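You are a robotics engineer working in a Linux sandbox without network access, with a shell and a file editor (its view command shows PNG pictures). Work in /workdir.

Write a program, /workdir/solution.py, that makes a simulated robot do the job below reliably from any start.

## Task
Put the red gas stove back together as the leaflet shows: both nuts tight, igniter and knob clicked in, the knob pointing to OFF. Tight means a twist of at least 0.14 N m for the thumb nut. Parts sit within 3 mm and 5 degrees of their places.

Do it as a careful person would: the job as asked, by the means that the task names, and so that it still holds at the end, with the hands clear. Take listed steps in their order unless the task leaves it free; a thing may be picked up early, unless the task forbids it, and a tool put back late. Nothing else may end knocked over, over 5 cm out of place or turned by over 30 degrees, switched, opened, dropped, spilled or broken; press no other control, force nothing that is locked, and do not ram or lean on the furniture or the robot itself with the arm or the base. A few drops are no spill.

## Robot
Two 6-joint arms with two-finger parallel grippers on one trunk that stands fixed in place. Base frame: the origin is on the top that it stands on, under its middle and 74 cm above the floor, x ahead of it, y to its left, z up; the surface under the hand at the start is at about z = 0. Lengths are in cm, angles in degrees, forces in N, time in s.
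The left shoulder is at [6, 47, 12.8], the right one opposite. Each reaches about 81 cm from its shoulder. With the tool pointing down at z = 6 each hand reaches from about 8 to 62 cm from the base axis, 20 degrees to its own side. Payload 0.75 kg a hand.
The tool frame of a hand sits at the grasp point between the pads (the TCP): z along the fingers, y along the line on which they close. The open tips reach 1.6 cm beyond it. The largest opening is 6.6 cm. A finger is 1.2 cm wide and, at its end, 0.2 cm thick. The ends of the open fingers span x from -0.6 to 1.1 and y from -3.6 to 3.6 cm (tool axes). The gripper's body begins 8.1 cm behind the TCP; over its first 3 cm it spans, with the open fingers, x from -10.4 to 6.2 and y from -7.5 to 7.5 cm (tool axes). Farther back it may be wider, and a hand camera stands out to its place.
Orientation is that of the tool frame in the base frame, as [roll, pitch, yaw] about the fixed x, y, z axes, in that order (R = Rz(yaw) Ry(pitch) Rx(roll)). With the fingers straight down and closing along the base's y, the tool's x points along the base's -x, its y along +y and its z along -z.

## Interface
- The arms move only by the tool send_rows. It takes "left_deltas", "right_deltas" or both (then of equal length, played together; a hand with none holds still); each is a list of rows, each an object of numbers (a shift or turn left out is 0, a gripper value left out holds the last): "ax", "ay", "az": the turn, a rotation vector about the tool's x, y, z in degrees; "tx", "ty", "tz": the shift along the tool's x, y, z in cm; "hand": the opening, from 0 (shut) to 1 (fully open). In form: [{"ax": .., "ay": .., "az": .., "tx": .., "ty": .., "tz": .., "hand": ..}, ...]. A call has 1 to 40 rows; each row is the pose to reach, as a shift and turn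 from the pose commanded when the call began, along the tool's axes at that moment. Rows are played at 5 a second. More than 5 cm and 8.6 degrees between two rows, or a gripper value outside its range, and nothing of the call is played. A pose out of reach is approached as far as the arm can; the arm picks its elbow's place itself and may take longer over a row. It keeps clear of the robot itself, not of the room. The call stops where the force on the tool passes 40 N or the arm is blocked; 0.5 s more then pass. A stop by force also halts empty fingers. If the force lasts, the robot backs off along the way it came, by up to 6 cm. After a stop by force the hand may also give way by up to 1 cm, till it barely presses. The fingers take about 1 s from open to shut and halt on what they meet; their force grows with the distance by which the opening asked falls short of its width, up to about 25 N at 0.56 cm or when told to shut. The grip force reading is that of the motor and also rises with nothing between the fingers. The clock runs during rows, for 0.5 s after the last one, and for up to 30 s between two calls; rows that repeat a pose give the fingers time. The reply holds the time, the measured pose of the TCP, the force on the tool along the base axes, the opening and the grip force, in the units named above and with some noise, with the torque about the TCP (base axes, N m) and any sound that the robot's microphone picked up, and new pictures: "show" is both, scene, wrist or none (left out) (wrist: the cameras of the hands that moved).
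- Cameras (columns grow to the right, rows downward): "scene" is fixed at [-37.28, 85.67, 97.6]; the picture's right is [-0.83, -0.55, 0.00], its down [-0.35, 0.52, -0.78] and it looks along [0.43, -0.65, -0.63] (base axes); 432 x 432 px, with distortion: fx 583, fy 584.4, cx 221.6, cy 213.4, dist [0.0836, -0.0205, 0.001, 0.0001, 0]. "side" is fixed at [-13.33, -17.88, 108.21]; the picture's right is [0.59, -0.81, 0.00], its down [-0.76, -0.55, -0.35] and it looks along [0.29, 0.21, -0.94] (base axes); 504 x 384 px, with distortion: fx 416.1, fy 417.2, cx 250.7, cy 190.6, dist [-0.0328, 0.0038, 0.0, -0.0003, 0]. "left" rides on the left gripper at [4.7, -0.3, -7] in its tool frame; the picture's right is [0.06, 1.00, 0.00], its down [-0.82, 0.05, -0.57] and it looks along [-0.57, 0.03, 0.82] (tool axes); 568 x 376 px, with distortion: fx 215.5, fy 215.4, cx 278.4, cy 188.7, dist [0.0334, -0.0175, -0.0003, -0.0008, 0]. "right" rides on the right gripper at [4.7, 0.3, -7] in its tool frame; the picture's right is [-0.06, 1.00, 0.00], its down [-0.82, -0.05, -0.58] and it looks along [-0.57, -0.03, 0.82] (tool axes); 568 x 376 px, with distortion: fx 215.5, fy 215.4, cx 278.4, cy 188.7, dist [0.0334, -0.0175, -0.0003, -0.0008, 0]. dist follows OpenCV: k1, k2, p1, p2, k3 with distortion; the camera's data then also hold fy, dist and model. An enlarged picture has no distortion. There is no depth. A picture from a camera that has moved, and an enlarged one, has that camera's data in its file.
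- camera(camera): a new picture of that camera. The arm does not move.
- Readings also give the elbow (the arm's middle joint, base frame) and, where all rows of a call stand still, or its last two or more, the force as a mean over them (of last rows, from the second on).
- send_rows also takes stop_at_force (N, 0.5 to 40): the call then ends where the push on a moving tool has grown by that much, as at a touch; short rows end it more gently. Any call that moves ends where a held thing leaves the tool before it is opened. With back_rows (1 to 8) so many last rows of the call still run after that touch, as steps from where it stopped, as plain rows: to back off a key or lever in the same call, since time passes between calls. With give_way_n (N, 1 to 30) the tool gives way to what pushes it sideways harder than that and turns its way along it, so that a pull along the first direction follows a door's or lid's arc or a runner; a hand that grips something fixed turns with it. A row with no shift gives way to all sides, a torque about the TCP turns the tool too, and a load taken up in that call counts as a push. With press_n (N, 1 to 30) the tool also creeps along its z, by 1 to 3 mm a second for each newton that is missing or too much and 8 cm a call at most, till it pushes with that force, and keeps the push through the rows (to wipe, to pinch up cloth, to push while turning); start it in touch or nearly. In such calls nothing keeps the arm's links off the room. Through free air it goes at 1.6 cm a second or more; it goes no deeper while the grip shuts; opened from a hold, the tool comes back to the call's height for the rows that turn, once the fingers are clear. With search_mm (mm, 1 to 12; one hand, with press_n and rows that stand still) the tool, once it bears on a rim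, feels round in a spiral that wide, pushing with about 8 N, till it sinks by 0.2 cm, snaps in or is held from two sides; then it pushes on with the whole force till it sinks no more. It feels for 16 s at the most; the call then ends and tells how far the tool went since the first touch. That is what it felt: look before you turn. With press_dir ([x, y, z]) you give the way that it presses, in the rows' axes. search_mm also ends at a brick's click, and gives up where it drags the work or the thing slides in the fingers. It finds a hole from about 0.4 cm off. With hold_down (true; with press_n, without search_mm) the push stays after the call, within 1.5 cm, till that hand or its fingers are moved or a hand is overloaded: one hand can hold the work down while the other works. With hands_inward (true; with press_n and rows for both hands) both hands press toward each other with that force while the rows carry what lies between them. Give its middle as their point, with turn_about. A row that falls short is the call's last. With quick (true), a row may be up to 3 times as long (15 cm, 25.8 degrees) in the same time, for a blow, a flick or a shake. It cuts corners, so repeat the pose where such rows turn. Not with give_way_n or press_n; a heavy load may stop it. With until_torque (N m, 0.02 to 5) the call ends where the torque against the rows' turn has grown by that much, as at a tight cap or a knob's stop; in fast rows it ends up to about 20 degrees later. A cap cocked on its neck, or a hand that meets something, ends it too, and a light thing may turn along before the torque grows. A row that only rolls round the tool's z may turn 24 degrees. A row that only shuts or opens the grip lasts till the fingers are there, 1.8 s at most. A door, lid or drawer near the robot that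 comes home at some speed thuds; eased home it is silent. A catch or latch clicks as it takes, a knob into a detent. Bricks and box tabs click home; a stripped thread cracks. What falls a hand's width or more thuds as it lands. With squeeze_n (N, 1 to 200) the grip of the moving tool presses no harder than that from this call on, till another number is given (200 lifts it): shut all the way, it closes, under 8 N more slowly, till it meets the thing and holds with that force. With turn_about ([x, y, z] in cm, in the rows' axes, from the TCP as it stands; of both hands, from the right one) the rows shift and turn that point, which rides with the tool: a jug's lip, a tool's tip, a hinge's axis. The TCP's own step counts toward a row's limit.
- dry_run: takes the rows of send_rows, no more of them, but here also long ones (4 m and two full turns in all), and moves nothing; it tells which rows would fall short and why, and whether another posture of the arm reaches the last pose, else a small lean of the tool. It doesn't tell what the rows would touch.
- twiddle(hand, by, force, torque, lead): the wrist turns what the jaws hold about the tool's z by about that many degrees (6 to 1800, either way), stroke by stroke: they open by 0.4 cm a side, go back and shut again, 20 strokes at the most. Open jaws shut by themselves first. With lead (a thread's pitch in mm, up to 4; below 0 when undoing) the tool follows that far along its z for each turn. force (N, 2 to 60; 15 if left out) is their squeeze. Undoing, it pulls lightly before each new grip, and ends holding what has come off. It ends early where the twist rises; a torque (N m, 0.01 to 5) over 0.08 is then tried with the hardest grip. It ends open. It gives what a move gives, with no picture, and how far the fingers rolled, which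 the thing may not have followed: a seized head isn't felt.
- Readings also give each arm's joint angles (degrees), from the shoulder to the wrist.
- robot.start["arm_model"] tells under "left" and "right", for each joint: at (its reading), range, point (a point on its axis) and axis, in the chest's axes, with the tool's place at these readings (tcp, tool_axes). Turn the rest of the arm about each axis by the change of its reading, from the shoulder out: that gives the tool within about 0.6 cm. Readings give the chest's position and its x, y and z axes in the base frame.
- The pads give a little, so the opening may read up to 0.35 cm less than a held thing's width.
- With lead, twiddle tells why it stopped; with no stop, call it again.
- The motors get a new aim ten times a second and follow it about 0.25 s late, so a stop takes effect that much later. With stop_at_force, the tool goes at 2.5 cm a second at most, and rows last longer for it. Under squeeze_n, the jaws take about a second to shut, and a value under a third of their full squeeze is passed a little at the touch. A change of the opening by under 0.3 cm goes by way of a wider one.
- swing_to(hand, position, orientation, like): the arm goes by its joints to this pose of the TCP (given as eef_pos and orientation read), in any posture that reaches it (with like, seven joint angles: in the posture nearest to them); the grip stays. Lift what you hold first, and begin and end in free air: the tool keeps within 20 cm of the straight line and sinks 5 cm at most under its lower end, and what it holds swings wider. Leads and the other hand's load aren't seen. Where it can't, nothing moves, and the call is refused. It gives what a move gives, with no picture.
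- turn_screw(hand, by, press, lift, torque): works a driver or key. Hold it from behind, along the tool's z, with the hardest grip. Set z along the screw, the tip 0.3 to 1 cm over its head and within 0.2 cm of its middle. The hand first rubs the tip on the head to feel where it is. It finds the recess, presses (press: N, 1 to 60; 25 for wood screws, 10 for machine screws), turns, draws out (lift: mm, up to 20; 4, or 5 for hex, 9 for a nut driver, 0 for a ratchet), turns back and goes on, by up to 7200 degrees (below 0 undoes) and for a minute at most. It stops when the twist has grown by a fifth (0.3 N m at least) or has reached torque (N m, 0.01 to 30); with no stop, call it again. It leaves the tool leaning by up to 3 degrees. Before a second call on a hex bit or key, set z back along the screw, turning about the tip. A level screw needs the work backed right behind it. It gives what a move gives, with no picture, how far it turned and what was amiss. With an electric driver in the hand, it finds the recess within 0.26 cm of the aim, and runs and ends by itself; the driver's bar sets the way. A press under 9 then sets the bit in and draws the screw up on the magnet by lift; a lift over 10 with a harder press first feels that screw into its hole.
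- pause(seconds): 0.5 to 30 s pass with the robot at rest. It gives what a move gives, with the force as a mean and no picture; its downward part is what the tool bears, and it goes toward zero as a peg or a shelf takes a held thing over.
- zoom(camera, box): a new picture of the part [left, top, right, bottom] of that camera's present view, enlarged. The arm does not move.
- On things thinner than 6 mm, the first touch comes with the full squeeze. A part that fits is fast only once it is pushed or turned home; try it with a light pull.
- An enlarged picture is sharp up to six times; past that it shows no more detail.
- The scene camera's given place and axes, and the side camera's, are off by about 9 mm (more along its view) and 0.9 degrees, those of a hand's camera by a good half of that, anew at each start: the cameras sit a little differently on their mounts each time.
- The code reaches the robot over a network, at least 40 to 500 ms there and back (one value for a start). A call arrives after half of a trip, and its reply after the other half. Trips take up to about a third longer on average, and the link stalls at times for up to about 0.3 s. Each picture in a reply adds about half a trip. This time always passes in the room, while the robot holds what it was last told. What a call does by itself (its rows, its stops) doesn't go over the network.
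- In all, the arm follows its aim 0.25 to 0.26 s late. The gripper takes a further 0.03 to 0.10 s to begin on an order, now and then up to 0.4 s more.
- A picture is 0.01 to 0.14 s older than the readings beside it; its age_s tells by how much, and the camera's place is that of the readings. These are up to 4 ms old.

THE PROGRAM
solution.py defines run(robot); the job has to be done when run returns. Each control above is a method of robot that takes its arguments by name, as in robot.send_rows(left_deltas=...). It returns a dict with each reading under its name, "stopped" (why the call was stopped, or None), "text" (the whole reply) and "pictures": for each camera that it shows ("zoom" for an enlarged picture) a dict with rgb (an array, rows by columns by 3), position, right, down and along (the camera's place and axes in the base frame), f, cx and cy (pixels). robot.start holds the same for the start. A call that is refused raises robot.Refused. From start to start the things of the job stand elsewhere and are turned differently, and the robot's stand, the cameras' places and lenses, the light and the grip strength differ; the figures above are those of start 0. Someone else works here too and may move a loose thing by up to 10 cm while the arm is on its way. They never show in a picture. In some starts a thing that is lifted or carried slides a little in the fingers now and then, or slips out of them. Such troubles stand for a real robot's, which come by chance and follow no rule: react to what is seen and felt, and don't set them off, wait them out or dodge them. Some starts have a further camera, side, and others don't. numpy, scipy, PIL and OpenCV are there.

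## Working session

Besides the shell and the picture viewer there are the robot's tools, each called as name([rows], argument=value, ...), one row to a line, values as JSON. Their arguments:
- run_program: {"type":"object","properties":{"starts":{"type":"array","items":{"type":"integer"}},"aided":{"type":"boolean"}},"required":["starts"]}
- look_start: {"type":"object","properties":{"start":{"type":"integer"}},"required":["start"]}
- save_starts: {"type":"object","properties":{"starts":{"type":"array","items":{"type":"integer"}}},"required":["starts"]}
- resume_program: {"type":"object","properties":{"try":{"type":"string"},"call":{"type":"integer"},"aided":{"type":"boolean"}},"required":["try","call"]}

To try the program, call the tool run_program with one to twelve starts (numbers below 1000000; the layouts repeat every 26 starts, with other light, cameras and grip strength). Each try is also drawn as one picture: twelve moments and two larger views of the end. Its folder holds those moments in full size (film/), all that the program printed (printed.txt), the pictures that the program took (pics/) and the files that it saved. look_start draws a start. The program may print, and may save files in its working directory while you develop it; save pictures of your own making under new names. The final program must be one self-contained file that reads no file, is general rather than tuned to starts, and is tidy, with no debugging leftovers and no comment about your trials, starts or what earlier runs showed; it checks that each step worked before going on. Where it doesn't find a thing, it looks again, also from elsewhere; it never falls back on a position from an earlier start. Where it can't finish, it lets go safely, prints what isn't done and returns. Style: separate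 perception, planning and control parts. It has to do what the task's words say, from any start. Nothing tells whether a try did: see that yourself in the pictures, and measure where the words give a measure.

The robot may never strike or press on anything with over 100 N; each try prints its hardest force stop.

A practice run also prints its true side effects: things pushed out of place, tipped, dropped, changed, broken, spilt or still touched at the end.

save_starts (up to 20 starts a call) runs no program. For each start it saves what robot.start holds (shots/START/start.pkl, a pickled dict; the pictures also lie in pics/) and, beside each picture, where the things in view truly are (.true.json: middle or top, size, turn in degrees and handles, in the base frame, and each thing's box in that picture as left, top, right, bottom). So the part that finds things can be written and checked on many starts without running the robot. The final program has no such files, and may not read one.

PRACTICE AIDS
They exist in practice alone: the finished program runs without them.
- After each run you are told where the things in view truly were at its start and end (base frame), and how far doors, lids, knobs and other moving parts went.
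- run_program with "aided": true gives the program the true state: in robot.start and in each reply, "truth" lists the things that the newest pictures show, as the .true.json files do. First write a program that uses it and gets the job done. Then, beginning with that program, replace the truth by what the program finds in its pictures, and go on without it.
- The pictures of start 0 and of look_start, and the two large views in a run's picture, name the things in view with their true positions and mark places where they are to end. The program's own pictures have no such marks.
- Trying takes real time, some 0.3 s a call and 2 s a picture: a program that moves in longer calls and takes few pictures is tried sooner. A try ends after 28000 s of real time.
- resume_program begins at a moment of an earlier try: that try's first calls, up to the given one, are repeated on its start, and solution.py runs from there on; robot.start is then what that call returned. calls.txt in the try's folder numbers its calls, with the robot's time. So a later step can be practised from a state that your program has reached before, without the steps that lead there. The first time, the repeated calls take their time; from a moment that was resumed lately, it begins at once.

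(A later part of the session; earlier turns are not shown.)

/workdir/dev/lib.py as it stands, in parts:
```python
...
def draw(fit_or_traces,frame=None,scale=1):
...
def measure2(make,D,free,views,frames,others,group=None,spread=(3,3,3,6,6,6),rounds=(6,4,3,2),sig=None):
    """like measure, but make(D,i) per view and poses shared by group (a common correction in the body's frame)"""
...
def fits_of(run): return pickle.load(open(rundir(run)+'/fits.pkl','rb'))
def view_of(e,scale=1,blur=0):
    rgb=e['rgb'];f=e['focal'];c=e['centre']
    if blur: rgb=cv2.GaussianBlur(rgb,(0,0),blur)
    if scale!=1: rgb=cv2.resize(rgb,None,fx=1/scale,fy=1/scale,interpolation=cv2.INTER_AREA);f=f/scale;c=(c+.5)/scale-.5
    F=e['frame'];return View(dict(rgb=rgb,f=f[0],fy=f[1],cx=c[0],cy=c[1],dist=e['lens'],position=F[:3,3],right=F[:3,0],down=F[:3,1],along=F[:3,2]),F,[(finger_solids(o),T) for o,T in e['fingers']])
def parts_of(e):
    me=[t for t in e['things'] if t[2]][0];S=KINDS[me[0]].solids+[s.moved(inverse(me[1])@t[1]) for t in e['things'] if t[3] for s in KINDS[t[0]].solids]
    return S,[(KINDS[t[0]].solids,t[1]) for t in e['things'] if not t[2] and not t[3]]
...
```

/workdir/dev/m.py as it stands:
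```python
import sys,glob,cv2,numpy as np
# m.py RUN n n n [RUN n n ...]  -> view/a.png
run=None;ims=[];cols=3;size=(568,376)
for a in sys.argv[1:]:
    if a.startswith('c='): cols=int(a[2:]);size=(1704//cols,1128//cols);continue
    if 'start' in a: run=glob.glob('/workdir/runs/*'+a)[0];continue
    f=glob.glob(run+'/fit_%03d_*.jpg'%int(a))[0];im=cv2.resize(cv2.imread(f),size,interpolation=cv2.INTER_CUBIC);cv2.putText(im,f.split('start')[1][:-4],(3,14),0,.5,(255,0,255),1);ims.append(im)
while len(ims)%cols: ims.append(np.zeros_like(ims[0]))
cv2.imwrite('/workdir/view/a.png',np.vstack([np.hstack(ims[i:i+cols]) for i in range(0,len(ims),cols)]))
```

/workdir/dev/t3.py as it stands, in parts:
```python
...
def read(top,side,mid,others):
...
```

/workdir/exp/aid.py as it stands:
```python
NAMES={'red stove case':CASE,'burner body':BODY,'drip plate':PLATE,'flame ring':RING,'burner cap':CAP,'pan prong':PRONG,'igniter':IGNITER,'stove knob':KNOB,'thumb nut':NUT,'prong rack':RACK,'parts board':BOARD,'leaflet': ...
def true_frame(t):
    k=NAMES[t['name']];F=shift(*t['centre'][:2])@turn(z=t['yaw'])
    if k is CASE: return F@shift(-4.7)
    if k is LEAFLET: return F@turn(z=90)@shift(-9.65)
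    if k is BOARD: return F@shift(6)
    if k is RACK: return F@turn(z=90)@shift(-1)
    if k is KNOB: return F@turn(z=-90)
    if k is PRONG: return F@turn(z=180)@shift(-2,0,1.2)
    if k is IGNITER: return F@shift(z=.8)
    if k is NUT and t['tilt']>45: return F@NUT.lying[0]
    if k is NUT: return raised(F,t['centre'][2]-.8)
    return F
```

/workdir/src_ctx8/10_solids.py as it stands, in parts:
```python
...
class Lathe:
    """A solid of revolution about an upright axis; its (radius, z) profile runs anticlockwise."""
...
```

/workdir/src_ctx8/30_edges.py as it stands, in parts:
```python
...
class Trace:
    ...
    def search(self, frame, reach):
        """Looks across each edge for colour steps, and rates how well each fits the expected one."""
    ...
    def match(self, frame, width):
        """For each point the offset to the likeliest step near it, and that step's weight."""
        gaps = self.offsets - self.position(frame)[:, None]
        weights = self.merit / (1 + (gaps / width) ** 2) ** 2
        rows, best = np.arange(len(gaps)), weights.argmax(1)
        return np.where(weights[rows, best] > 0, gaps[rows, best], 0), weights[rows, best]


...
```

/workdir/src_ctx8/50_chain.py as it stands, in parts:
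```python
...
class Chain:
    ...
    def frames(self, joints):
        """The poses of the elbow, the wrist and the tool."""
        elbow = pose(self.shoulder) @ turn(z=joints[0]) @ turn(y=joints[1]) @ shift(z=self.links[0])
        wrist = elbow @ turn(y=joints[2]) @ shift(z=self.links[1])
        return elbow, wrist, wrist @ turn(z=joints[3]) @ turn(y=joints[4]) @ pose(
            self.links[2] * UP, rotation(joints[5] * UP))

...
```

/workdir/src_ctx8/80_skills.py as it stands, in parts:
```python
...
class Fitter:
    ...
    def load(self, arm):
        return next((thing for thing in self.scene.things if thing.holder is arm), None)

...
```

```bash
cd /workdir && cat src/30_edges.py dev/lib.py
```

```text
# ======================================================================================
# Perception: fitting a solid's edges to pictures
# ======================================================================================

class View:
    """A picture, the pose of its camera (x right, y down, z along), the fingers in it and the table's tone."""

    def __init__(self, picture, frame=None, fingers=(), table=None):
        self.fingers, self.table, self.shares = list(fingers), table, None
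        self.rgb = np.ascontiguousarray(picture['rgb'])
        self.smooth = cv2.GaussianBlur(self.rgb.astype(np.float32), (0, 0), 0.6)
        self.size = np.array(self.rgb.shape[1::-1])
        self.focal = np.array([picture['f'], picture.get('fy', picture['f'])], float)
        self.enlarged = self.focal[0] > 450
        self.centre = np.array([picture['cx'], picture['cy']], float)
        self.lens = np.asarray(picture.get('dist', np.zeros(5)), float)
        left, _, right = np.linalg.svd(np.c_[picture['right'], picture['down'], picture['along']])
        self.read_frame = pose(picture['position'], left @ right)
        self.frame = self.read_frame if frame is None else frame

    def carry(self, change):
        """Moves the camera and the fingers along with the things that they show."""
        self.frame, self.fingers = change @ self.frame, [(solids, change @ tool) for solids, tool in self.fingers]

    def distort(self, flat):
        k1, k2, p1, p2, k3 = self.lens
        x, y = flat[..., 0], flat[..., 1]
        square = np.minimum(x * x + y * y, 3.0)
        gain = 1 + square * (k1 + square * (k2 + square * k3))
        return np.stack([x * gain + 2 * p1 * x * y + p2 * (square + 2 * x * x),
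                         y * gain + 2 * p2 * x * y + p1 * (square + 2 * y * y)], -1)

    def project(self, points):
        local = apply(inverse(self.frame), points)
        flat = np.where(local[..., 2:] > 0.5, local[..., :2] / np.maximum(local[..., 2:], 0.5), 99.0)
        return self.distort(flat) * self.focal + self.centre

    def rays(self, pixels):
        wanted = (np.asarray(pixels, float) - self.centre) / self.focal
        flat = wanted.copy()
        for _ in range(6):
            flat += wanted - self.distort(flat)
        return unit(np.concatenate([flat, np.ones_like(flat[..., :1])], -1)) @ self.frame[:3, :3].T

    def on_plane(self, pixels, height):
        """Where the rays through these pixels meet the level plane at that height."""
        rays, eye = self.rays(pixels), self.frame[:3, 3]
        return eye + rays * ((height - eye[2]) / np.minimum(rays[..., 2:], -1e-3))

    def holds(self, pixels, margin=0.0):
        return ((pixels >= margin) & (pixels <= self.size - 1 - margin)).all(-1)

    def colours(self, pixels):
        """Colours at a two-dimensional array of pixels."""
        return cv2.remap(self.smooth, pixels.astype(np.float32), None, cv2.INTER_CUBIC,
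                         borderMode=cv2.BORDER_REPLICATE)


def tone(colours):
    """Brightness and two hues on a logarithmic scale, so that differences ignore exposure."""
    red, green, blue = np.moveaxis(np.log(np.maximum(colours, 0) + 20.0), -1, 0)
    return np.stack([(red + green + blue) / 3, red - green, green - blue], -1)


class Trace:
    """The visible edges of one body in one view, with the colour step expected across each."""

    def __init__(self, view, solids, frame, others, spacing=5.0):
        self.view = view
        eye = view.frame[:3, 3]
        local_eye = apply(inverse(frame), eye)
        scale = np.median([distance(solid.centre, local_eye) for solid in solids]) / view.focal[0]
        self.step = spacing * scale
        pieces = [piece for solid in solids if solid.traced for piece in solid.outline(local_eye, self.step)]
        sharp, tangents, points = (np.concatenate(column) for column in zip(*pieces))
        index = np.flatnonzero(view.holds(view.project(apply(frame, sharp)), 4))
        world = apply(frame, sharp[index])
        pixels = view.project(world)
        along = unit(view.project(world + 0.01 * tangents[index] @ frame[:3, :3].T) - pixels)
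        across = np.c_[-along[:, 1], along[:, 0]]
        rays = np.concatenate([unit(world - eye), view.rays(pixels + 1.3 * across),
                               view.rays(pixels - 1.3 * across)])
        depth, paint, normal, owner = (np.split(column, 3) for column in
                                       cast_rays([(solids, frame), *view.fingers, *others], eye, rays))
        keep = depth[0] > np.linalg.norm(world - eye, axis=1) - 0.06
        keep &= (owner[1] == 0) | (owner[2] == 0)
        keep &= (paint[1] != paint[2]) | (np.abs(normal[1] - normal[2])[:, 2] > 0.4)
        keep &= ~(np.isin(paint[1], DARK) & np.isin(paint[2], DARK))
        sides = [tone(PAINT_COLOURS[paint[n]] * (0.5 + 0.5 * np.clip(normal[n][:, 2:], 0, 1))) for n in (1, 2)]
        self.index = index[keep]
        self.points, self.tangents = points[self.index], tangents[self.index]
        self.expected = (sides[0] - sides[1])[keep]
        unknown = PAINT_NAMES.index('unknown')
        self.open_minded = ((paint[1] == unknown) | (paint[2] == unknown))[keep]

    def search(self, frame, reach):
        """Looks across each edge for colour steps, and rates how well each fits the expected one."""
        world = apply(frame, self.points)
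        self.anchor = self.view.project(world)
        along = unit(self.view.project(world + 0.01 * self.tangents @ frame[:3, :3].T) - self.anchor)
        self.across = np.c_[-along[:, 1], along[:, 0]]
        offsets = np.arange(-reach - 2.5, reach + 2.6, 0.5)
        line = self.anchor[:, None] + offsets[:, None] * self.across[:, None]
        profile = sum(self.view.colours(line + side * along[:, None]) for side in (-1.2, 0, 1.2)) / 3
        slope = np.linalg.norm(profile[:, 2:] - profile[:, :-2], axis=2)[:, 2:-2]
        before, peak, after = slope[:, :-2], slope[:, 1:-1], slope[:, 2:]
        tones = tone(profile)
        step = tones[:, 8:] - tones[:, :-8]
        expected = self.expected[:, None]
        share = (step[..., 1:] * expected[..., 1:]).sum(2) / ((expected[..., 1:] ** 2).sum(2) + 1e-3)
        hue_error = np.linalg.norm(step[..., 1:] - np.clip(share, 0.45, 1.8)[..., None] * expected[..., 1:], axis=2)
        hue_error /= 0.2 + 0.25 * np.linalg.norm(expected[..., 1:], axis=2) + 0.15 * np.abs(step[..., 0])
        light = step[..., 0] * np.sign(expected[..., 0])
        light_error = np.maximum(0.6 * np.abs(expected[..., 0]) - 0.2 - light, 0) / 0.35
        likeness = np.where(self.open_minded[:, None], 0.7, np.exp(-hue_error ** 2 - light_error ** 2))
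        strength = np.tanh(np.linalg.norm(step, axis=2) / 0.35) * np.tanh(np.maximum(peak - 2.5, 0) / 12)
        is_peak = (peak >= before) & (peak > after) & self.view.holds(line[:, 4:-4], 2)
        self.merit = np.where(is_peak, likeness * strength, 0)
        self.offsets = offsets[4:-4] + 0.25 * (before - after) / np.minimum(before - 2 * peak + after, -1e-6)

    def position(self, frame):
        return ((self.view.project(apply(frame, self.points)) - self.anchor) * self.across).sum(1)

    def match(self, frame, width):
        """For each point the offset to the likeliest step near it, and that step's weight."""
        gaps = self.offsets - self.position(frame)[:, None]
        weights = self.merit / (1 + (gaps / width) ** 2) ** 2
        rows, best = np.arange(len(gaps)), weights.argmax(1)
        return np.where(weights[rows, best] > 0, gaps[rows, best], 0), weights[rows, best]


@dataclass
class Fit:
    frame: np.ndarray
    support: float
    points: int
    information: np.ndarray
    traces: list = field(default_factory=list)


def fit_pose(views, solids, start, spread, others=(), reach=8.0, pivot=np.eye(4)):
    """Moves a body from start till its edges lie on those in the views.

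    spread is the doubt about start: shifts along and turns about the axes of the body's pivot frame.
    Support is the share of its visible edges that the pictures bear out.
    """
    prior = np.diag(1 / np.asarray(spread, float) ** 2)
    back = inverse(pivot)

    def placed(vector):
        return start @ pivot @ from_vector(vector) @ back

    state, information, traces = np.zeros(6), prior, []
    stages = [reach / 2 ** n for n in range(8) if reach / 2 ** n > 3.5] + [3.0, 2.0]
    for stage in stages:
        traces = [Trace(view, solids, placed(state), others) for view in views]
        traces = [trace for trace in traces if len(trace.points) > 3]
        if not traces:
            return Fit(start, 0.0, 0, prior)
        slopes = []
        for trace in traces:
            trace.search(placed(state), np.ceil(stage))
            slopes.append(np.stack([trace.position(placed(state + 0.01 * axis)) / 0.01 for axis in np.eye(6)], 1))
        slopes = np.concatenate(slopes)
        for width in np.geomspace(stage, max(stage / 3, 0.8), 5):
            gaps, weights = map(np.concatenate, zip(*(trace.match(placed(state), width) for trace in traces)))
            weighted = slopes.T * weights
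            information = weighted @ slopes + prior
            state = state + np.linalg.solve(information, weighted @ gaps - prior @ state)
    found = np.concatenate([trace.match(placed(state), 1.5)[1] for trace in traces]) > 0.15
    return Fit(placed(state), float(found.mean()), len(found), information, traces)


import glob,sys,os
from u import *
for f in sorted(glob.glob('/workdir/src/*.py')): exec(compile(open(f).read(),f,'exec'),globals())
def draw(fit_or_traces,frame=None,scale=1):
    out=[]
    trs=fit_or_traces.traces if hasattr(fit_or_traces,'traces') else fit_or_traces
    frame=fit_or_traces.frame if frame is None else frame
    for t in trs:
        im=cv2.resize(t.view.rgb,None,fx=scale,fy=scale,interpolation=cv2.INTER_CUBIC) if scale!=1 else t.view.rgb.copy()
        uv=t.view.project(apply(frame,t.points));w=t.match(frame,1.5)[1] if hasattr(t,'merit') else np.ones(len(uv))
        for p,k in zip(uv,w):
            cv2.circle(im,tuple(int(round(((c+.5)*scale-.5)*16)) for c in p),16 if scale>1 else 12,(0,255,0) if k>.15 else (255,0,255),-1,cv2.LINE_AA,4)
        out.append(im)
    return out
def rd(run,n):
    import json
    p=json.load(open(rundir(run)+f'/pics/{n}.json'));p={k:np.array(v) if isinstance(v,list) else v for k,v in p.items()};p['rgb']=cv2.imread(rundir(run)+f'/pics/{n}.png')[:,:,::-1].copy();return p
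def tool_of(state,h): return pose(state[h+'_eef_pos'],Rotation.from_euler('xyz',state[h+'_orientation'],degrees=True).as_matrix())
def raw_points(solids,eye,step): return np.concatenate([p[2] for s in solids if s.traced for p in s.outline(eye,step)])
def measure(make,D,free,views,frames,others,spread=(3,3,3,6,6,6),rounds=(6,4,3,2),sig=None,verbose=True,group=None):
    """joint fit of dimensions (names in free) and one pose per view"""
    D=dict(D);D0=dict(D);frames=[f.copy() for f in frames];f0=[f.copy() for f in frames];n=len(free);sig=sig or {}
    for reach in rounds:
        S=make(D);N=n+6*len(views);H=np.zeros((N,N));g=np.zeros(N);trs=[];Js=[]
        Sp=[(make({**D,k:D[k]+1e-3}),make({**D,k:D[k]-1e-3})) for k in free]
        for i,v in enumerate(views):
            t=Trace(v,S,frames[i],others[i]);t.search(frames[i],reach);eye=apply(inverse(frames[i]),v.frame[:3,3]);base=raw_points(S,eye,t.step);J=np.zeros((len(t.points),N));P0=t.points
            for j in range(n):
                for sg,s in zip((1,-1),Sp[j]):
                    q=raw_points(s,eye,t.step)
                    if len(q)==len(base) and np.abs(q-base).max()<.02:
                        t.points=q[t.index];J[:,j]=t.position(frames[i])/1e-3*sg;break
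            t.points=P0
            for j in range(6): J[:,n+6*i+j]=t.position(frames[i]@from_vector(np.eye(6)[j]*.01))/.01
            trs.append(t);Js.append(J)
        x=np.zeros(N);pr=np.r_[[1/sig.get(k,.5)**2 for k in free],np.tile(1/np.array(spread,float)**2,len(views))]
        x0=np.r_[[D0[k]-D[k] for k in free],np.concatenate([to_vector(inverse(a)@b) for a,b in zip(frames,f0)])]
        for width in np.geomspace(reach,max(reach/3,.7),6):
            H=np.diag(pr);g=pr*(x0-x);res=[]
            for t,J in zip(trs,Js):
                gaps=t.offsets-(J@x)[:,None];w=t.merit/(1+(gaps/width)**2)**2;b=w.argmax(1);r=np.arange(len(b));w=w[r,b];gp=np.where(w>0,gaps[r,b],0)
                H=H+(J.T*w)@J;g=g+(J.T*w)@gp;res.append(gp[w>.15])
            x=x+np.linalg.solve(H,g)
        for j,k in enumerate(free): D[k]+=x[j]
        frames=[f@from_vector(x[n+6*i:n+6*i+6]) for i,f in enumerate(frames)]
    sd=np.sqrt(np.diag(np.linalg.inv(H)))
    if verbose: print(' '.join(f'{k}={D[k]:.3f}({sd[j]:.3f})' for j,k in enumerate(free)),'| rms %.2f'%np.concatenate(res).std())
    S=make(D);fits=[fit_pose([v],S,f,spread,o,2) for v,f,o in zip(views,frames,others)]
    return D,fits
def measure2(make,D,free,views,frames,others,group=None,spread=(3,3,3,6,6,6),rounds=(6,4,3,2),sig=None):
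    """like measure, but make(D,i) per view and poses shared by group (a common correction in the body's frame)"""
    D=dict(D);D0=dict(D);group=list(range(len(views))) if group is None else group;G=max(group)+1;f0=[f.copy() for f in frames];n=len(free);sig=sig or {};X=np.zeros((G,6))
    spread=np.broadcast_to(np.array(spread,float),(G,6))
    for reach in rounds:
        frames=[f@from_vector(X[g]) for f,g in zip(f0,group)];N=n+6*G;trs=[];Js=[]
        for i,v in enumerate(views):
            S=make(D,i);t=Trace(v,S,frames[i],others[i]);t.search(frames[i],reach);eye=apply(inverse(frames[i]),v.frame[:3,3]);base=raw_points(S,eye,t.step);J=np.zeros((len(t.points),N));P0=t.points
            for j,k in enumerate(free):
                for sg in (1,-1):
                    q=raw_points(make({**D,k:D[k]+sg*1e-3},i),eye,t.step)
                    if len(q)==len(base) and np.abs(q-base).max()<.02:
                        t.points=q[t.index];J[:,j]=t.position(frames[i])/1e-3*sg;break
            t.points=P0
            for j in range(6): J[:,n+6*group[i]+j]=t.position(f0[i]@from_vector(X[group[i]]+np.eye(6)[j]*.01))/.01
            trs.append(t);Js.append(J)
        x=np.zeros(N);pr=np.r_[[1/sig.get(k,.5)**2 for k in free],1/spread.ravel()**2];x0=np.r_[[D0[k]-D[k] for k in free],-X.ravel()]
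        for width in np.geomspace(reach,max(reach/3,.7),6):
            H=np.diag(pr);g=pr*(x0-x);res=[];sup=[]
            for t,J in zip(trs,Js):
                gaps=t.offsets-(J@x)[:,None];w=t.merit/(1+(gaps/width)**2)**2;b=w.argmax(1);r=np.arange(len(b));w=w[r,b];gp=np.where(w>0,gaps[r,b],0)
                H=H+(J.T*w)@J;g=g+(J.T*w)@gp;res.append(gp[w>.15]);sup.append((w>.15).mean())
            x=x+np.linalg.solve(H,g)
        for j,k in enumerate(free): D[k]+=x[j]
        X+=x[n:].reshape(G,6)
    sd=np.sqrt(np.diag(np.linalg.inv(H)));frames=[f@from_vector(X[g]) for f,g in zip(f0,group)]
    print(' '.join(f'{k}={D[k]:.3f}({sd[j]:.3f})' for j,k in enumerate(free)),'| rms %.2f'%np.concatenate(res).std(),np.round(sup,2))
    fits=[]
    for i,v in enumerate(views):
        t=Trace(v,make(D,i),frames[i],others[i]);t.search(frames[i],2);fits.append(Fit(frames[i],0,0,X[group[i]],[t]))
    return D,fits
exec(open('/workdir/exp/aid.py').read());exec(open('/workdir/exp/layouts.py').read())
ST=pickle.load(open('/workdir/shots/8/start.pkl','rb'))
def chain_of(h): return Chain(ST['arm_model'][h],np.array(ST['chest position']))
def true_things(start): return [Thing(NAMES[t['name']],true_frame(t)) for t in LAYOUTS[start%26][0]]
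def cal_views(d,tags=None,raw=False):
    s=int(d.split('start')[1]);L=pickle.load(open(d+'/log.pkl','rb'));T=true_things(s);stove=[t for t in T if t.kind is CASE][0].frame;C=pickle.load(open(d+'/cal.pkl','rb'));out=[]
    for p in pics(L):
        h=p['kind']
        if tags and p['tag'] not in tags: continue
        off,m,st=C[h];c=chain_of(h);fix=stove@inverse(pose(st[:3,3]*[1,1,0],rotation(yaw_of(st)*UP)));tool=fix@c.forward(c.solve(tool_of(p['state'],h))+off)
        v=View(p,tool@m)
        if raw: v=View(p);tool=tool_of(p['state'],h)
        v.hand=(finger_solids(p['state'][h+'_width']),tool);v.side=h;v.tag=p['tag'];out.append(v)
    return out,T
KINDS={k.name:k for k in NAMES.values()}
def fits_of(run): return pickle.load(open(rundir(run)+'/fits.pkl','rb'))
def view_of(e,scale=1,blur=0):
    rgb=e['rgb'];f=e['focal'];c=e['centre']
    if blur: rgb=cv2.GaussianBlur(rgb,(0,0),blur)
    if scale!=1: rgb=cv2.resize(rgb,None,fx=1/scale,fy=1/scale,interpolation=cv2.INTER_AREA);f=f/scale;c=(c+.5)/scale-.5
    F=e['frame'];return View(dict(rgb=rgb,f=f[0],fy=f[1],cx=c[0],cy=c[1],dist=e['lens'],position=F[:3,3],right=F[:3,0],down=F[:3,1],along=F[:3,2]),F,[(finger_solids(o),T) for o,T in e['fingers']])
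def parts_of(e):
    me=[t for t in e['things'] if t[2]][0];S=KINDS[me[0]].solids+[s.moved(inverse(me[1])@t[1]) for t in e['things'] if t[3] for s in KINDS[t[0]].solids]
    return S,[(KINDS[t[0]].solids,t[1]) for t in e['things'] if not t[2] and not t[3]]
def replay(run,side,first=0,last=10**9):
    """(call, start joints, commands, end joints, entry, synced) from the rows sent"""
    L=load(run);st=[e for e in L if e['r'].get('chest position') is not None][0]['r'];c=chain_of(side)
    for e in L[:0]: pass
    cmd=None;q=None;sync=False
    for i,e in enumerate(L):
        a,r=e['args'],e['r']
        if side+'_eef_pos' not in r: continue
        new=c.solve(tool_of(r,side));cmds=[]
        if e['name']=='swing_to' and a['hand']==side:
            cmd=pose(a['position'],Rotation.from_euler('xyz',a['orientation'],degrees=True).as_matrix());sync=True;cmds=[c.solve(cmd)]
        elif e['name']=='send_rows' and side+'_deltas' in a:
            F=[cmd@from_vector([w[k] for k in ('tx','ty','tz','ax','ay','az')]) for w in a[side+'_deltas']];cmds=[c.solve(f) for f in F];cmd=F[-1]
            if r.get('stopped') or 'out of reach' in r['text']: sync=False;cmd=tool_of(r,side)
        if cmds and q is not None and first<=i+1<=last: yield i+1,q,np.array(cmds),new,e,sync
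        if cmds or q is None: q=new
```

```bash
cd /workdir && python3 dev/m.py 022_start183 84 85 c=2
```

```text
(no output)
```

View /workdir/view/a.png

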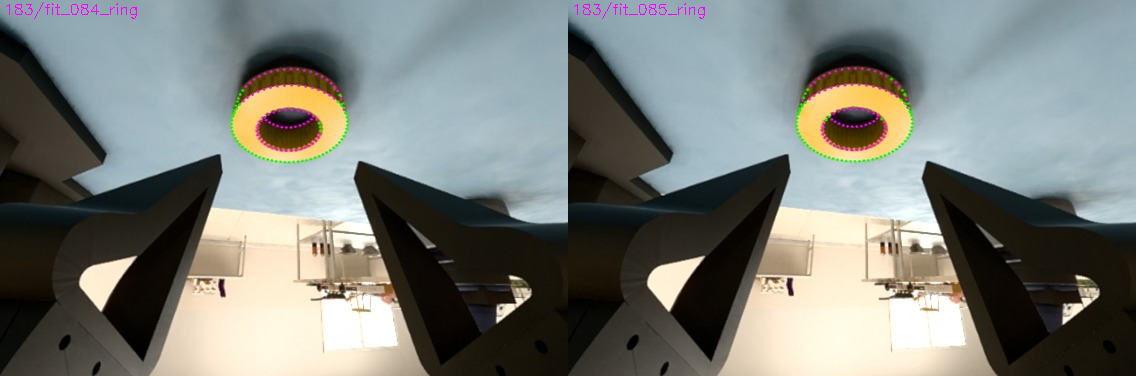

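```bash
cd /workdir && cat > dev/s1.py <<'EOF'
import glob,re,collections
D=collections.defaultdict(list)
for f in sorted(glob.glob('/workdir/runs/0[12]*_start*/dev.txt')):
    L=open(f).read().splitlines()
    for i,l in enumerate(L):
        if re.match(r'\s*\d+\s+\d+ reach_for ',l) and i+1<len(L):
            m=re.search(r'fit (\d+) (\w+)\s+([\d.]+)/(\d+) \[([^|]*)\|',L[i+1])
            if m:
                d=[float(x) for x in m.group(5).split()]
                D[m.group(2)].append((float(m.group(3)),round((d[0]**2+d[1]**2)**.5,1),f.split('/')[3][:3]+':'+f.split('start')[1].split('/')[0]+':'+m.group(1)))
for k,v in D.items():
    v.sort();print(k,len(v),' '.join('%.2f/%.1f(%s)'%x for x in v if x[0]<.56),'| rest',' '.join('%.2f'%x[0] for x in v if x[0]>=.56)[:60])
EOF
python3 dev/s1.py
```

```text
board 12  | rest 0.59 0.63 0.65 0.74 0.81 0.83 0.83 0.83 0.83 0.84 0.85 0.85
body 15 0.06/1.2(022:191:8) 0.08/0.7(022:167:8) 0.10/0.4(022:185:8) | rest 0.76 0.83 0.83 0.85 0.85 0.87 0.91 0.92 0.92 0.94 0.95 0.95
nut 63 0.02/1.1(021:168:3) 0.34/0.1(021:157:40) 0.39/0.3(021:167:20) 0.42/0.3(021:157:30) 0.48/0.1(020:181:55) 0.49/0.0(021:168:22) 0.55/0.3(021:157:20) | rest 0.58 0.66 0.66 0.67 0.68 0.68 0.72 0.74 0.76 0.77 0.77 0.77 
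plate 11  | rest 0.77 0.78 0.79 0.79 0.80 0.80 0.81 0.82 0.83 0.84 0.87
ring 12 0.43/0.0(022:183:86) 0.43/0.1(022:183:84) 0.44/0.1(022:183:85) | rest 0.68 0.69 0.71 0.72 0.74 0.75 0.75 0.79 0.79
cap 9  | rest 0.76 0.83 0.98 0.99 1.00 1.00 1.00 1.00 1.00
rack 36 0.55/0.2(020:168:134) | rest 0.57 0.58 0.60 0.62 0.62 0.63 0.63 0.64 0.65 0.68 0.69 0.70 
stove 19  | rest 0.65 0.66 0.66 0.67 0.67 0.68 0.69 0.69 0.69 0.70 0.71 0.71 
knob 16  | rest 0.77 0.93 0.94 0.94 0.95 0.95 0.95 0.97 0.97 0.99 0.99 1.00 
```

```bash
cd /workdir && grep -h -B1 -A3 "misfit cap" runs/022_start{181,168,178,188,191}/dev.txt | grep -v "^--" | grep "x2\|misfit" | cut -c1-150; grep -n "fit .* cap x2" runs/022_start{181,168,178,188,191}/dev.txt | cut -c1-90
```

```text
 469  1232   fit 123 cap x2 0.41/383 [-0.07 -0.07 -0.06|2.2 -6.9 -0.0] z 7.76
 469  1232   misfit cap 0.18 7.2
 469  1232   fit 125 cap x2 0.44/381 [-0.03 -0.04 -0.09|1.9 -7.2 -0.0] z 7.73
 493  1325   fit 139 cap x2 0.51/378 [0.11 -0.13 0.13|-0.7 1.0 -0.0] z 7.95
 493  1325   misfit cap 0.22 1.2
 318   902   fit 105 cap x2 0.45/372 [0.00 -0.11 -0.02|-1.4 -8.3 -0.0] z 7.80
 318   902   misfit cap 0.13 8.5
 318   902   fit 107 cap x2 0.46/370 [0.00 -0.11 -0.02|-1.3 -8.4 -0.0] z 7.80
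 357  1056   fit 134 cap x2 0.36/337 [0.12 -0.09 -0.04|-1.8 -7.5 -0.0] z 7.78
 357  1056   misfit cap inf inf
 357  1056   fit 136 cap x2 0.40/347 [0.12 -0.09 -0.03|-2.0 -7.4 -0.0] z 7.79
 384  1144   fit 151 cap x2 0.49/373 [0.10 0.16 0.00|0.6 -6.6 -0.0] z 7.82
 384  1144   misfit cap 0.16 6.7
 339   990   fit 107 cap x2 0.49/374 [-0.18 -0.19 -0.08|6.5 3.2 -0.0] z 7.74
 339   990   misfit cap 0.31 7.2
 339   990   fit 109 cap x2 0.49/375 [-0.18 -0.19 -0.08|6.5 3.2 -0.0] z 7.74
 374  1120   fit 127 cap x2 0.48/380 [-0.10 0.07 0.04|1.5 2.3 -0.0] z 7.86
 374  1120   misfit cap 0.09 2.7
 384  1024   fit 109 cap x2 0.41/337 [0.18 0.26 -0.07|-1.7 -7.8 0.0] z 7.75
 384  1024   misfit cap 0.30 8.0
 384  1024   fit 111 cap x2 0.48/372 [0.00 0.18 0.26|-1.5 0.8 0.0] z 8.08
 408  1122   fit 125 cap x2 0.33/373 [-0.05 0.21 0.05|-1.6 -8.5 0.0] z 7.87
 408  1122   misfit cap inf inf
 408  1122   fit 127 cap x2 0.47/372 [-0.03 0.09 0.26|-2.2 0.5 0.0] z 8.08
 435  1226   fit 141 cap x2 0.46/369 [-0.04 0.01 0.20|-3.2 0.4 0.0] z 8.01
 435  1226   misfit cap 0.13 3.2
 438  1329   fit 136 cap x2 0.55/379 [-0.03 -0.09 -0.08|3.0 -5.7 -0.0] z 7.74
 438  1329   misfit cap 0.17 6.5
 438  1329   fit 138 cap x2 0.54/381 [-0.03 -0.11 -0.05|2.9 -6.3 -0.1] z 7.77
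 457  1404   fit 149 cap x2 0.51/357 [-0.10 -0.05 -0.09|-3.5 3.6 -0.0] z 7.73
 457  1404   misfit cap 0.09 5.0
runs/022_start181/dev.txt:338: 469  1232   fit 123 cap x2 0.41/383 [-0.07 -0.07 -0.06|2.2 
runs/022_start181/dev.txt:340: 469  1232   fit 125 cap x2 0.44/381 [-0.03 -0.04 -0.09|1.9 
runs/022_start181/dev.txt:343: 472  1254   fit 128 cap x2 0.66/86 [-0.13 0.06 -0.31|7.7 -2
runs/022_start181/dev.txt:365: 493  1325   fit 139 cap x2 0.51/378 [0.11 -0.13 0.13|-0.7 1
runs/022_start168/dev.txt:284: 318   902   fit 105 cap x2 0.45/372 [0.00 -0.11 -0.02|-1.4 
runs/022_start168/dev.txt:286: 318   902   fit 107 cap x2 0.46/370 [0.00 -0.11 -0.02|-1.3 
runs/022_start168/dev.txt:289: 321   923   fit 110 cap x2 0.55/97 [0.07 0.07 0.11|11.7 -7.
runs/022_start168/dev.txt:296: 325   946   fit 115 cap x2 0.52/93 [0.06 0.10 -0.12|5.2 -4.
runs/022_start168/dev.txt:303: 329   968   fit 120 cap x2 0.41/93 [-0.03 -0.01 0.34|2.9 -0
runs/022_start168/dev.txt:306: 331   982   fit 123 cap x2 0.52/77 [-0.10 -0.16 0.02|-8.7 2
runs/022_start168/dev.txt:329: 357  1056   fit 134 cap x2 0.36/337 [0.12 -0.09 -0.04|-1.8 
runs/022_start168/dev.txt:331: 357  1056   fit 136 cap x2 0.40/347 [0.12 -0.09 -0.03|-2.0 
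runs/022_start168/dev.txt:334: 360  1078   fit 139 cap x2 0.52/96 [0.07 0.12 -0.12|13.2 -6
runs/022_start168/dev.txt:357: 384  1144   fit 151 cap x2 0.49/373 [0.10 0.16 0.00|0.6 -6.
runs/022_start178/dev.txt:285: 339   990   fit 107 cap x2 0.49/374 [-0.18 -0.19 -0.08|6.5 
runs/022_start178/dev.txt:287: 339   990   fit 109 cap x2 0.49/375 [-0.18 -0.19 -0.08|6.5 
runs/022_start178/dev.txt:290: 342  1017   fit 112 cap x2 0.46/101 [0.03 -0.16 -0.03|2.5 -
runs/022_start178/dev.txt:293: 344  1036   fit 115 cap x2 0.68/85 [-0.02 -0.04 -0.04|2.8 -
runs/022_start178/dev.txt:317: 374  1120   fit 127 cap x2 0.48/380 [-0.10 0.07 0.04|1.5 2.
runs/022_start188/dev.txt:303: 384  1024   fit 109 cap x2 0.41/337 [0.18 0.26 -0.07|-1.7 -
runs/022_start188/dev.txt:305: 384  1024   fit 111 cap x2 0.48/372 [0.00 0.18 0.26|-1.5 0.
runs/022_start188/dev.txt:308: 387  1052   fit 114 cap x2 0.71/91 [0.00 0.18 -0.19|4.1 -2.
runs/022_start188/dev.txt:330: 408  1122   fit 125 cap x2 0.33/373 [-0.05 0.21 0.05|-1.6 -
runs/022_start188/dev.txt:332: 408  1122   fit 127 cap x2 0.47/372 [-0.03 0.09 0.26|-2.2 0
runs/022_start188/dev.txt:335: 411  1151   fit 130 cap x2 0.72/93 [-0.04 0.07 -0.20|2.9 -2
runs/022_start188/dev.txt:357: 435  1226   fit 141 cap x2 0.46/369 [-0.04 0.01 0.20|-3.2 0
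runs/022_start191/dev.txt:394: 438  1329   fit 136 cap x2 0.55/379 [-0.03 -0.09 -0.08|3.0 
runs/022_start191/dev.txt:396: 438  1329   fit 138 cap x2 0.54/381 [-0.03 -0.11 -0.05|2.9 
runs/022_start191/dev.txt:418: 457  1404   fit 149 cap x2 0.51/357 [-0.10 -0.05 -0.09|-3.5
```

```bash
cd /workdir && python3 dev/m.py 022_start181 122 123 022_start168 104 105 022_start188 108 109 022_start178 106 107 022_start191 135 136 c=4
```

```text
(no output)
```

View /workdir/view/a.png

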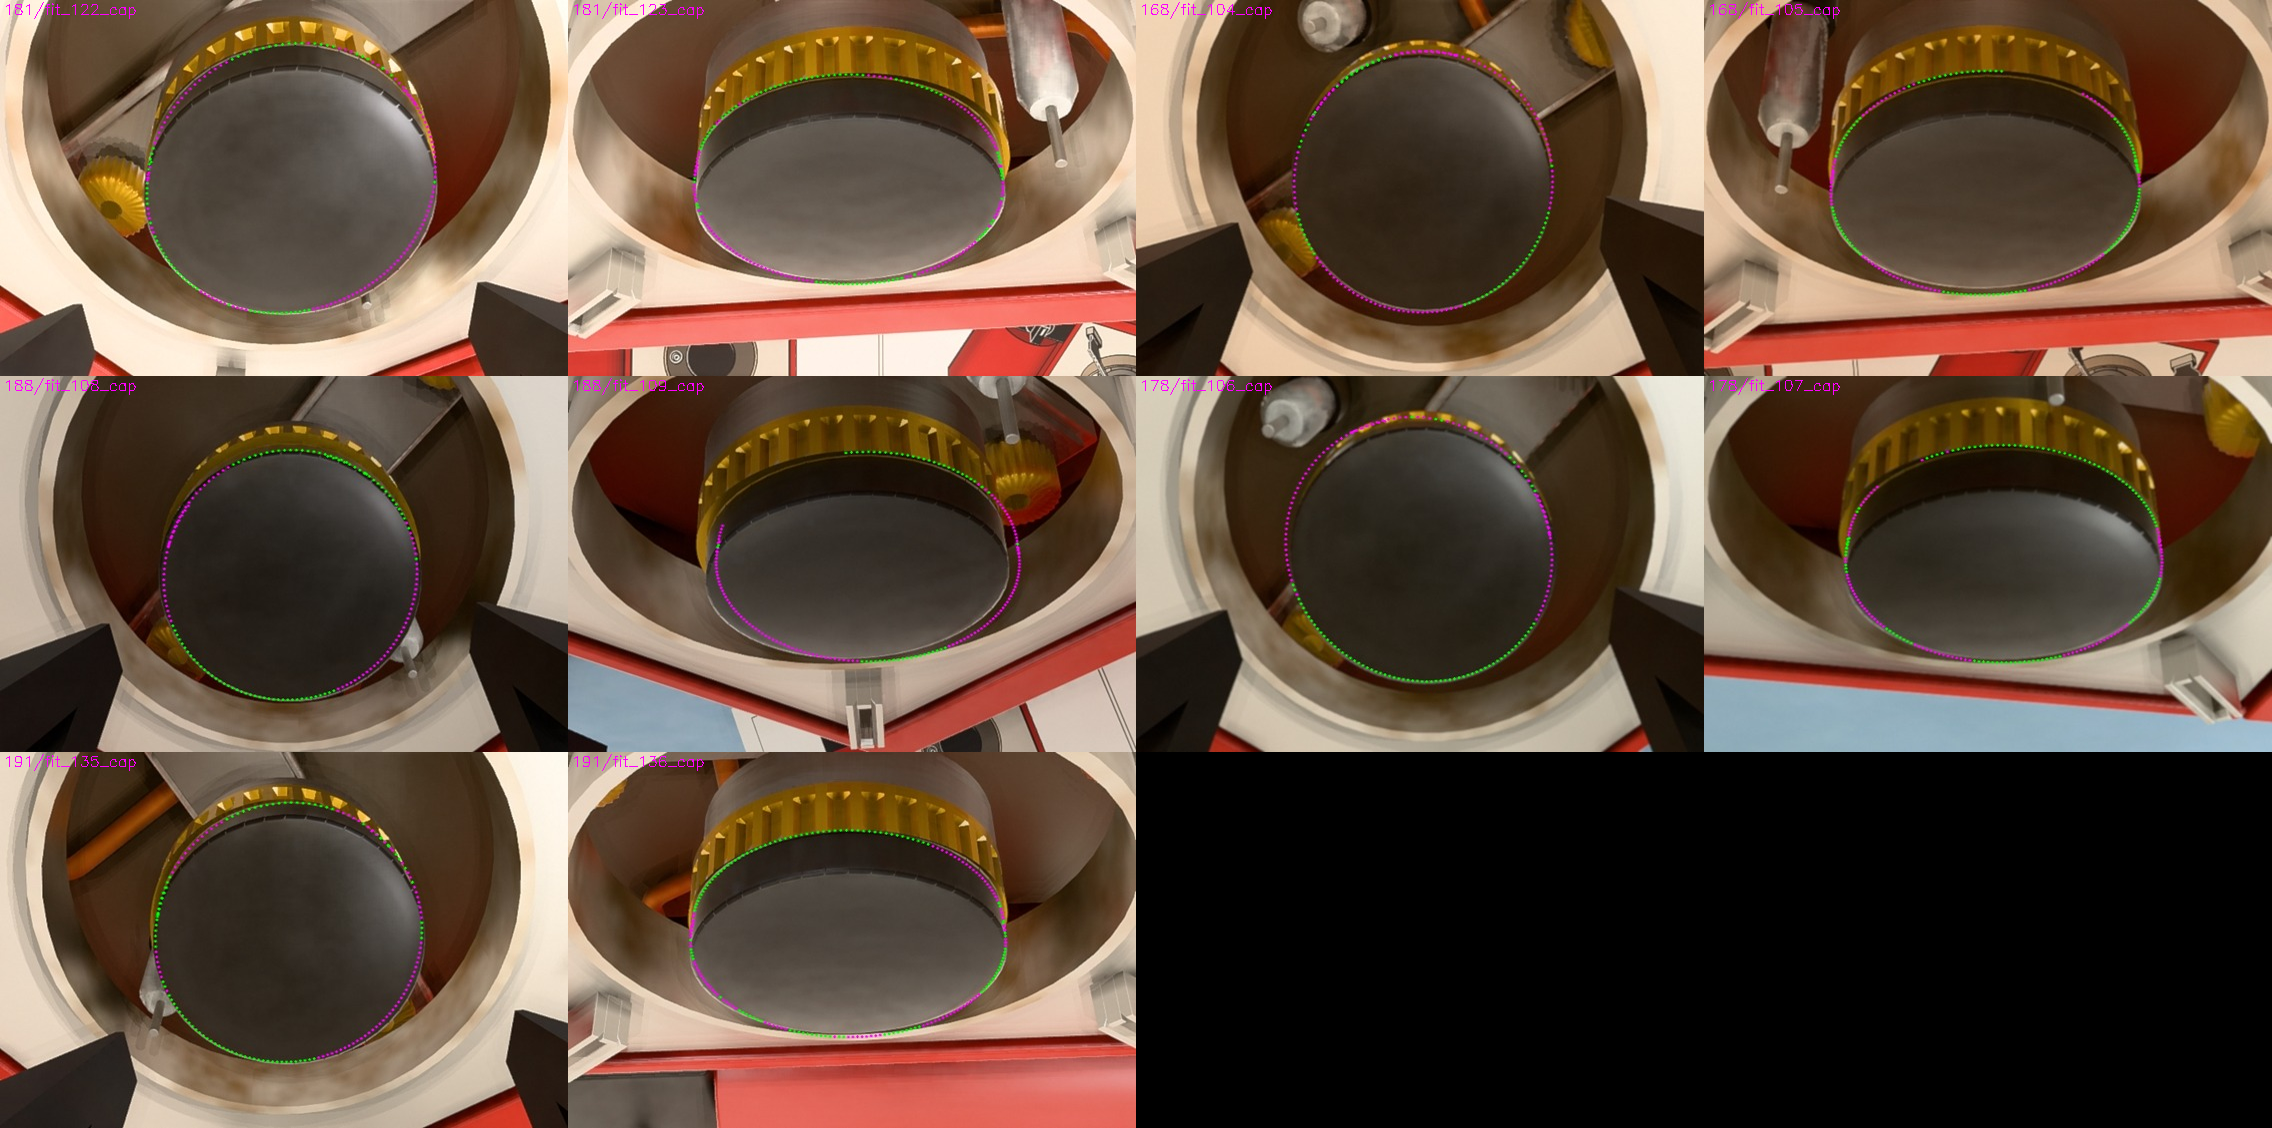

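```bash
cd /workdir && grep -h "cap" runs/022_start181/dev.txt | grep "fit" | cut -c1-80 | head -12; python3 - <<'EOF'
import json,glob
for f in glob.glob('/workdir/shots/8/pics/*scene*.true.json')[:1]:
    d=json.load(open(f))
    for t in (d if isinstance(d,list) else d.get('things',d)):
        if isinstance(t,dict) and t.get('name') in('burner cap','flame ring','stove knob','pan prong'): print(t)
EOF
python3 dev/m.py 022_start181 116 117 118 119 120 121 c=3
```

```text
 448  1178   fit 114 cap  0.76/72 [0.25 -0.14 0.06|-0.0 -0.0 -0.0] z 0.06
 451  1182   fit 115 cap  0.63/217 [0.04 0.15 0.03|-0.7 0.1 0.0] z 0.09
 455  1190   fit 117 cap  0.79/145 [-0.06 -0.15 0.14|-2.7 0.7 -0.0] z 11.81
 457  1199   fit 119 cap  0.61/180 [0.04 0.07 -0.11|2.4 -0.4 0.0] z 8.72
 469  1232   fit 123 cap x2 0.41/383 [-0.07 -0.07 -0.06|2.2 -6.9 -0.0] z 7.76
 469  1232   misfit cap 0.18 7.2
 469  1232   fit 125 cap x2 0.44/381 [-0.03 -0.04 -0.09|1.9 -7.2 -0.0] z 7.73
 472  1254   fit 128 cap x2 0.66/86 [-0.13 0.06 -0.31|7.7 -2.6 0.1] z 7.50
 474  1272   fit 130 cap  0.44/71 [0.03 -0.02 0.06|0.0 -0.0 -0.0] z 7.56
 477  1282   fit 131 cap  0.50/198 [0.02 0.00 0.21|0.1 0.2 0.0] z 7.77
 481  1291   fit 133 cap  0.86/167 [0.10 -0.07 0.14|-4.9 -4.4 0.0] z 10.97
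 483  1296   fit 135 cap  0.84/156 [0.01 -0.01 -0.04|-0.5 -0.1 -0.0] z 8.97
{'name': 'flame ring', 'centre': [14.8, 3.3, 0.9], 'size': [5.8, 5.8, 1.7], 'yaw': -76.0, 'tilt': 0, 'foot_top_z': [0.0, 1.7], 'box': [232, 254, 255, 276]}
{'name': 'burner cap', 'centre': [10.6, -10.0, 0.8], 'size': [5.6, 5.6, 1.6], 'yaw': 152.0, 'tilt': 0, 'foot_top_z': [0.0, 1.6], 'box': [274, 229, 296, 248]}
{'name': 'pan prong', 'centre': [44.1, -19.5, 3.4], 'size': [8.0, 0.3, 4.3], 'yaw': 177.0, 'tilt': 0, 'foot_top_z': [1.2, 5.5], 'box': [197, 142, 219, 162]}
{'name': 'pan prong', 'centre': [43.9, -23.5, 3.4], 'size': [8.0, 0.3, 4.3], 'yaw': 177.0, 'tilt': 0, 'foot_top_z': [1.2, 5.5], 'box': [206, 134, 227, 154]}
{'name': 'pan prong', 'centre': [43.8, -27.5, 3.4], 'size': [8.0, 0.3, 4.3], 'yaw': 177.0, 'tilt': 0, 'foot_top_z': [1.2, 5.5], 'box': [215, 128, 236, 146]}
{'name': 'pan prong', 'centre': [43.6, -31.5, 3.4], 'size': [8.0, 0.3, 4.3], 'yaw': 177.0, 'tilt': 0, 'foot_top_z': [1.2, 5.5], 'box': [223, 120, 244, 139]}
{'name': 'stove knob', 'centre': [13.9, -20.9, 1.4], 'size': [3.6, 3.6, 2.8], 'yaw': -149.0, 'tilt': 0, 'foot_top_z': [0.0, 2.8], 'box': [289, 197, 302, 213]}
```

View /workdir/view/a.png

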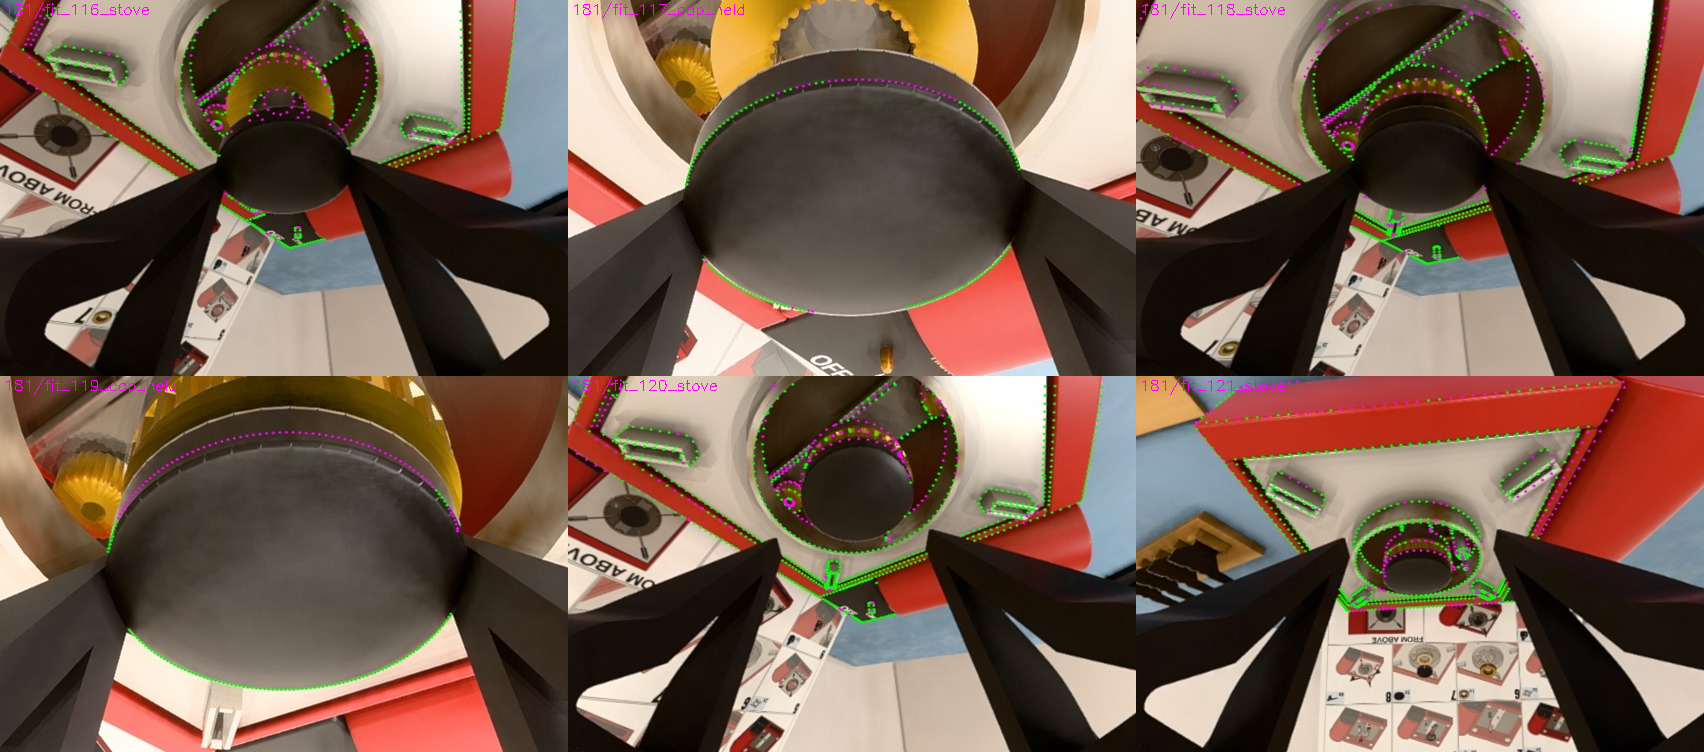

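```bash
cd /workdir/dev && cat > c1.py <<'EOF'
from lib import *
E=[]
for s in (181,168,178,185,188,191,167):
    E+=[(s,e) for e in fits_of('022_start%d'%s) if e['name'].startswith('cap')]
def make(D,i=0): return [Lathe([(0,0),(1.55,0),(1.55,D['z0']),(D['R'],D['z0']),(D['R'],D['z1']),(D['R']-D['b'],1.6),(0,1.6)],'black')]
views=[];frames=[];others=[];seen=set()
for s,e in E:
    key=(s,e['call'],e['focal'][0],tuple(e['frame'][:3,3].round(2)))
    if key in seen or e['focal'][0]<450: continue
    seen.add(key);views.append(view_of(e));frames.append(e['start'] if 'held' not in e['name'] else e['start']);others.append(parts_of(e)[1])
print(len(views))
D,fits=measure2(make,dict(z0=.62,R=2.8,z1=1.5,b=.1),['z0','R','z1'],views[:60],frames[:60],others[:60],spread=(.2,.2,.15,1.5,1.5,.1),rounds=(14,8,4,3,2))
ims=[cv2.resize(draw(f)[0],(426,282)) for f in fits[::4][:12]]
cv2.imwrite('../view/a.png',np.vstack([np.hstack(ims[i:i+4]) for i in range(0,12,4)])[:,:,::-1])
EOF
OMP_NUM_THREADS=1 python3 c1.py
```

```text
71
z0=1.269(0.008) R=2.814(0.005) z1=1.437(0.003) | rms 0.29 [0.58 0.49 0.51 0.53 0.39 0.81 0.86 0.82 0.81 0.24 0.97 0.83 0.8  0.75 0.35 0.5  0.7  0.67 0.82 0.38 0.24 0.29 0.77 0.81 0.35 0.98 0.88 0.82 0.65 0.42 0.54 0.53 0.88 0.85 0.76 0.3  0.98 0.91 0.91
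 0.83 0.35 0.99 0.85 0.86 0.82 0.36 0.91 0.87 0.79 0.79 0.38 0.83 0.86 0.34 0.83 0.41 0.58 0.59 0.85 0.59]
```

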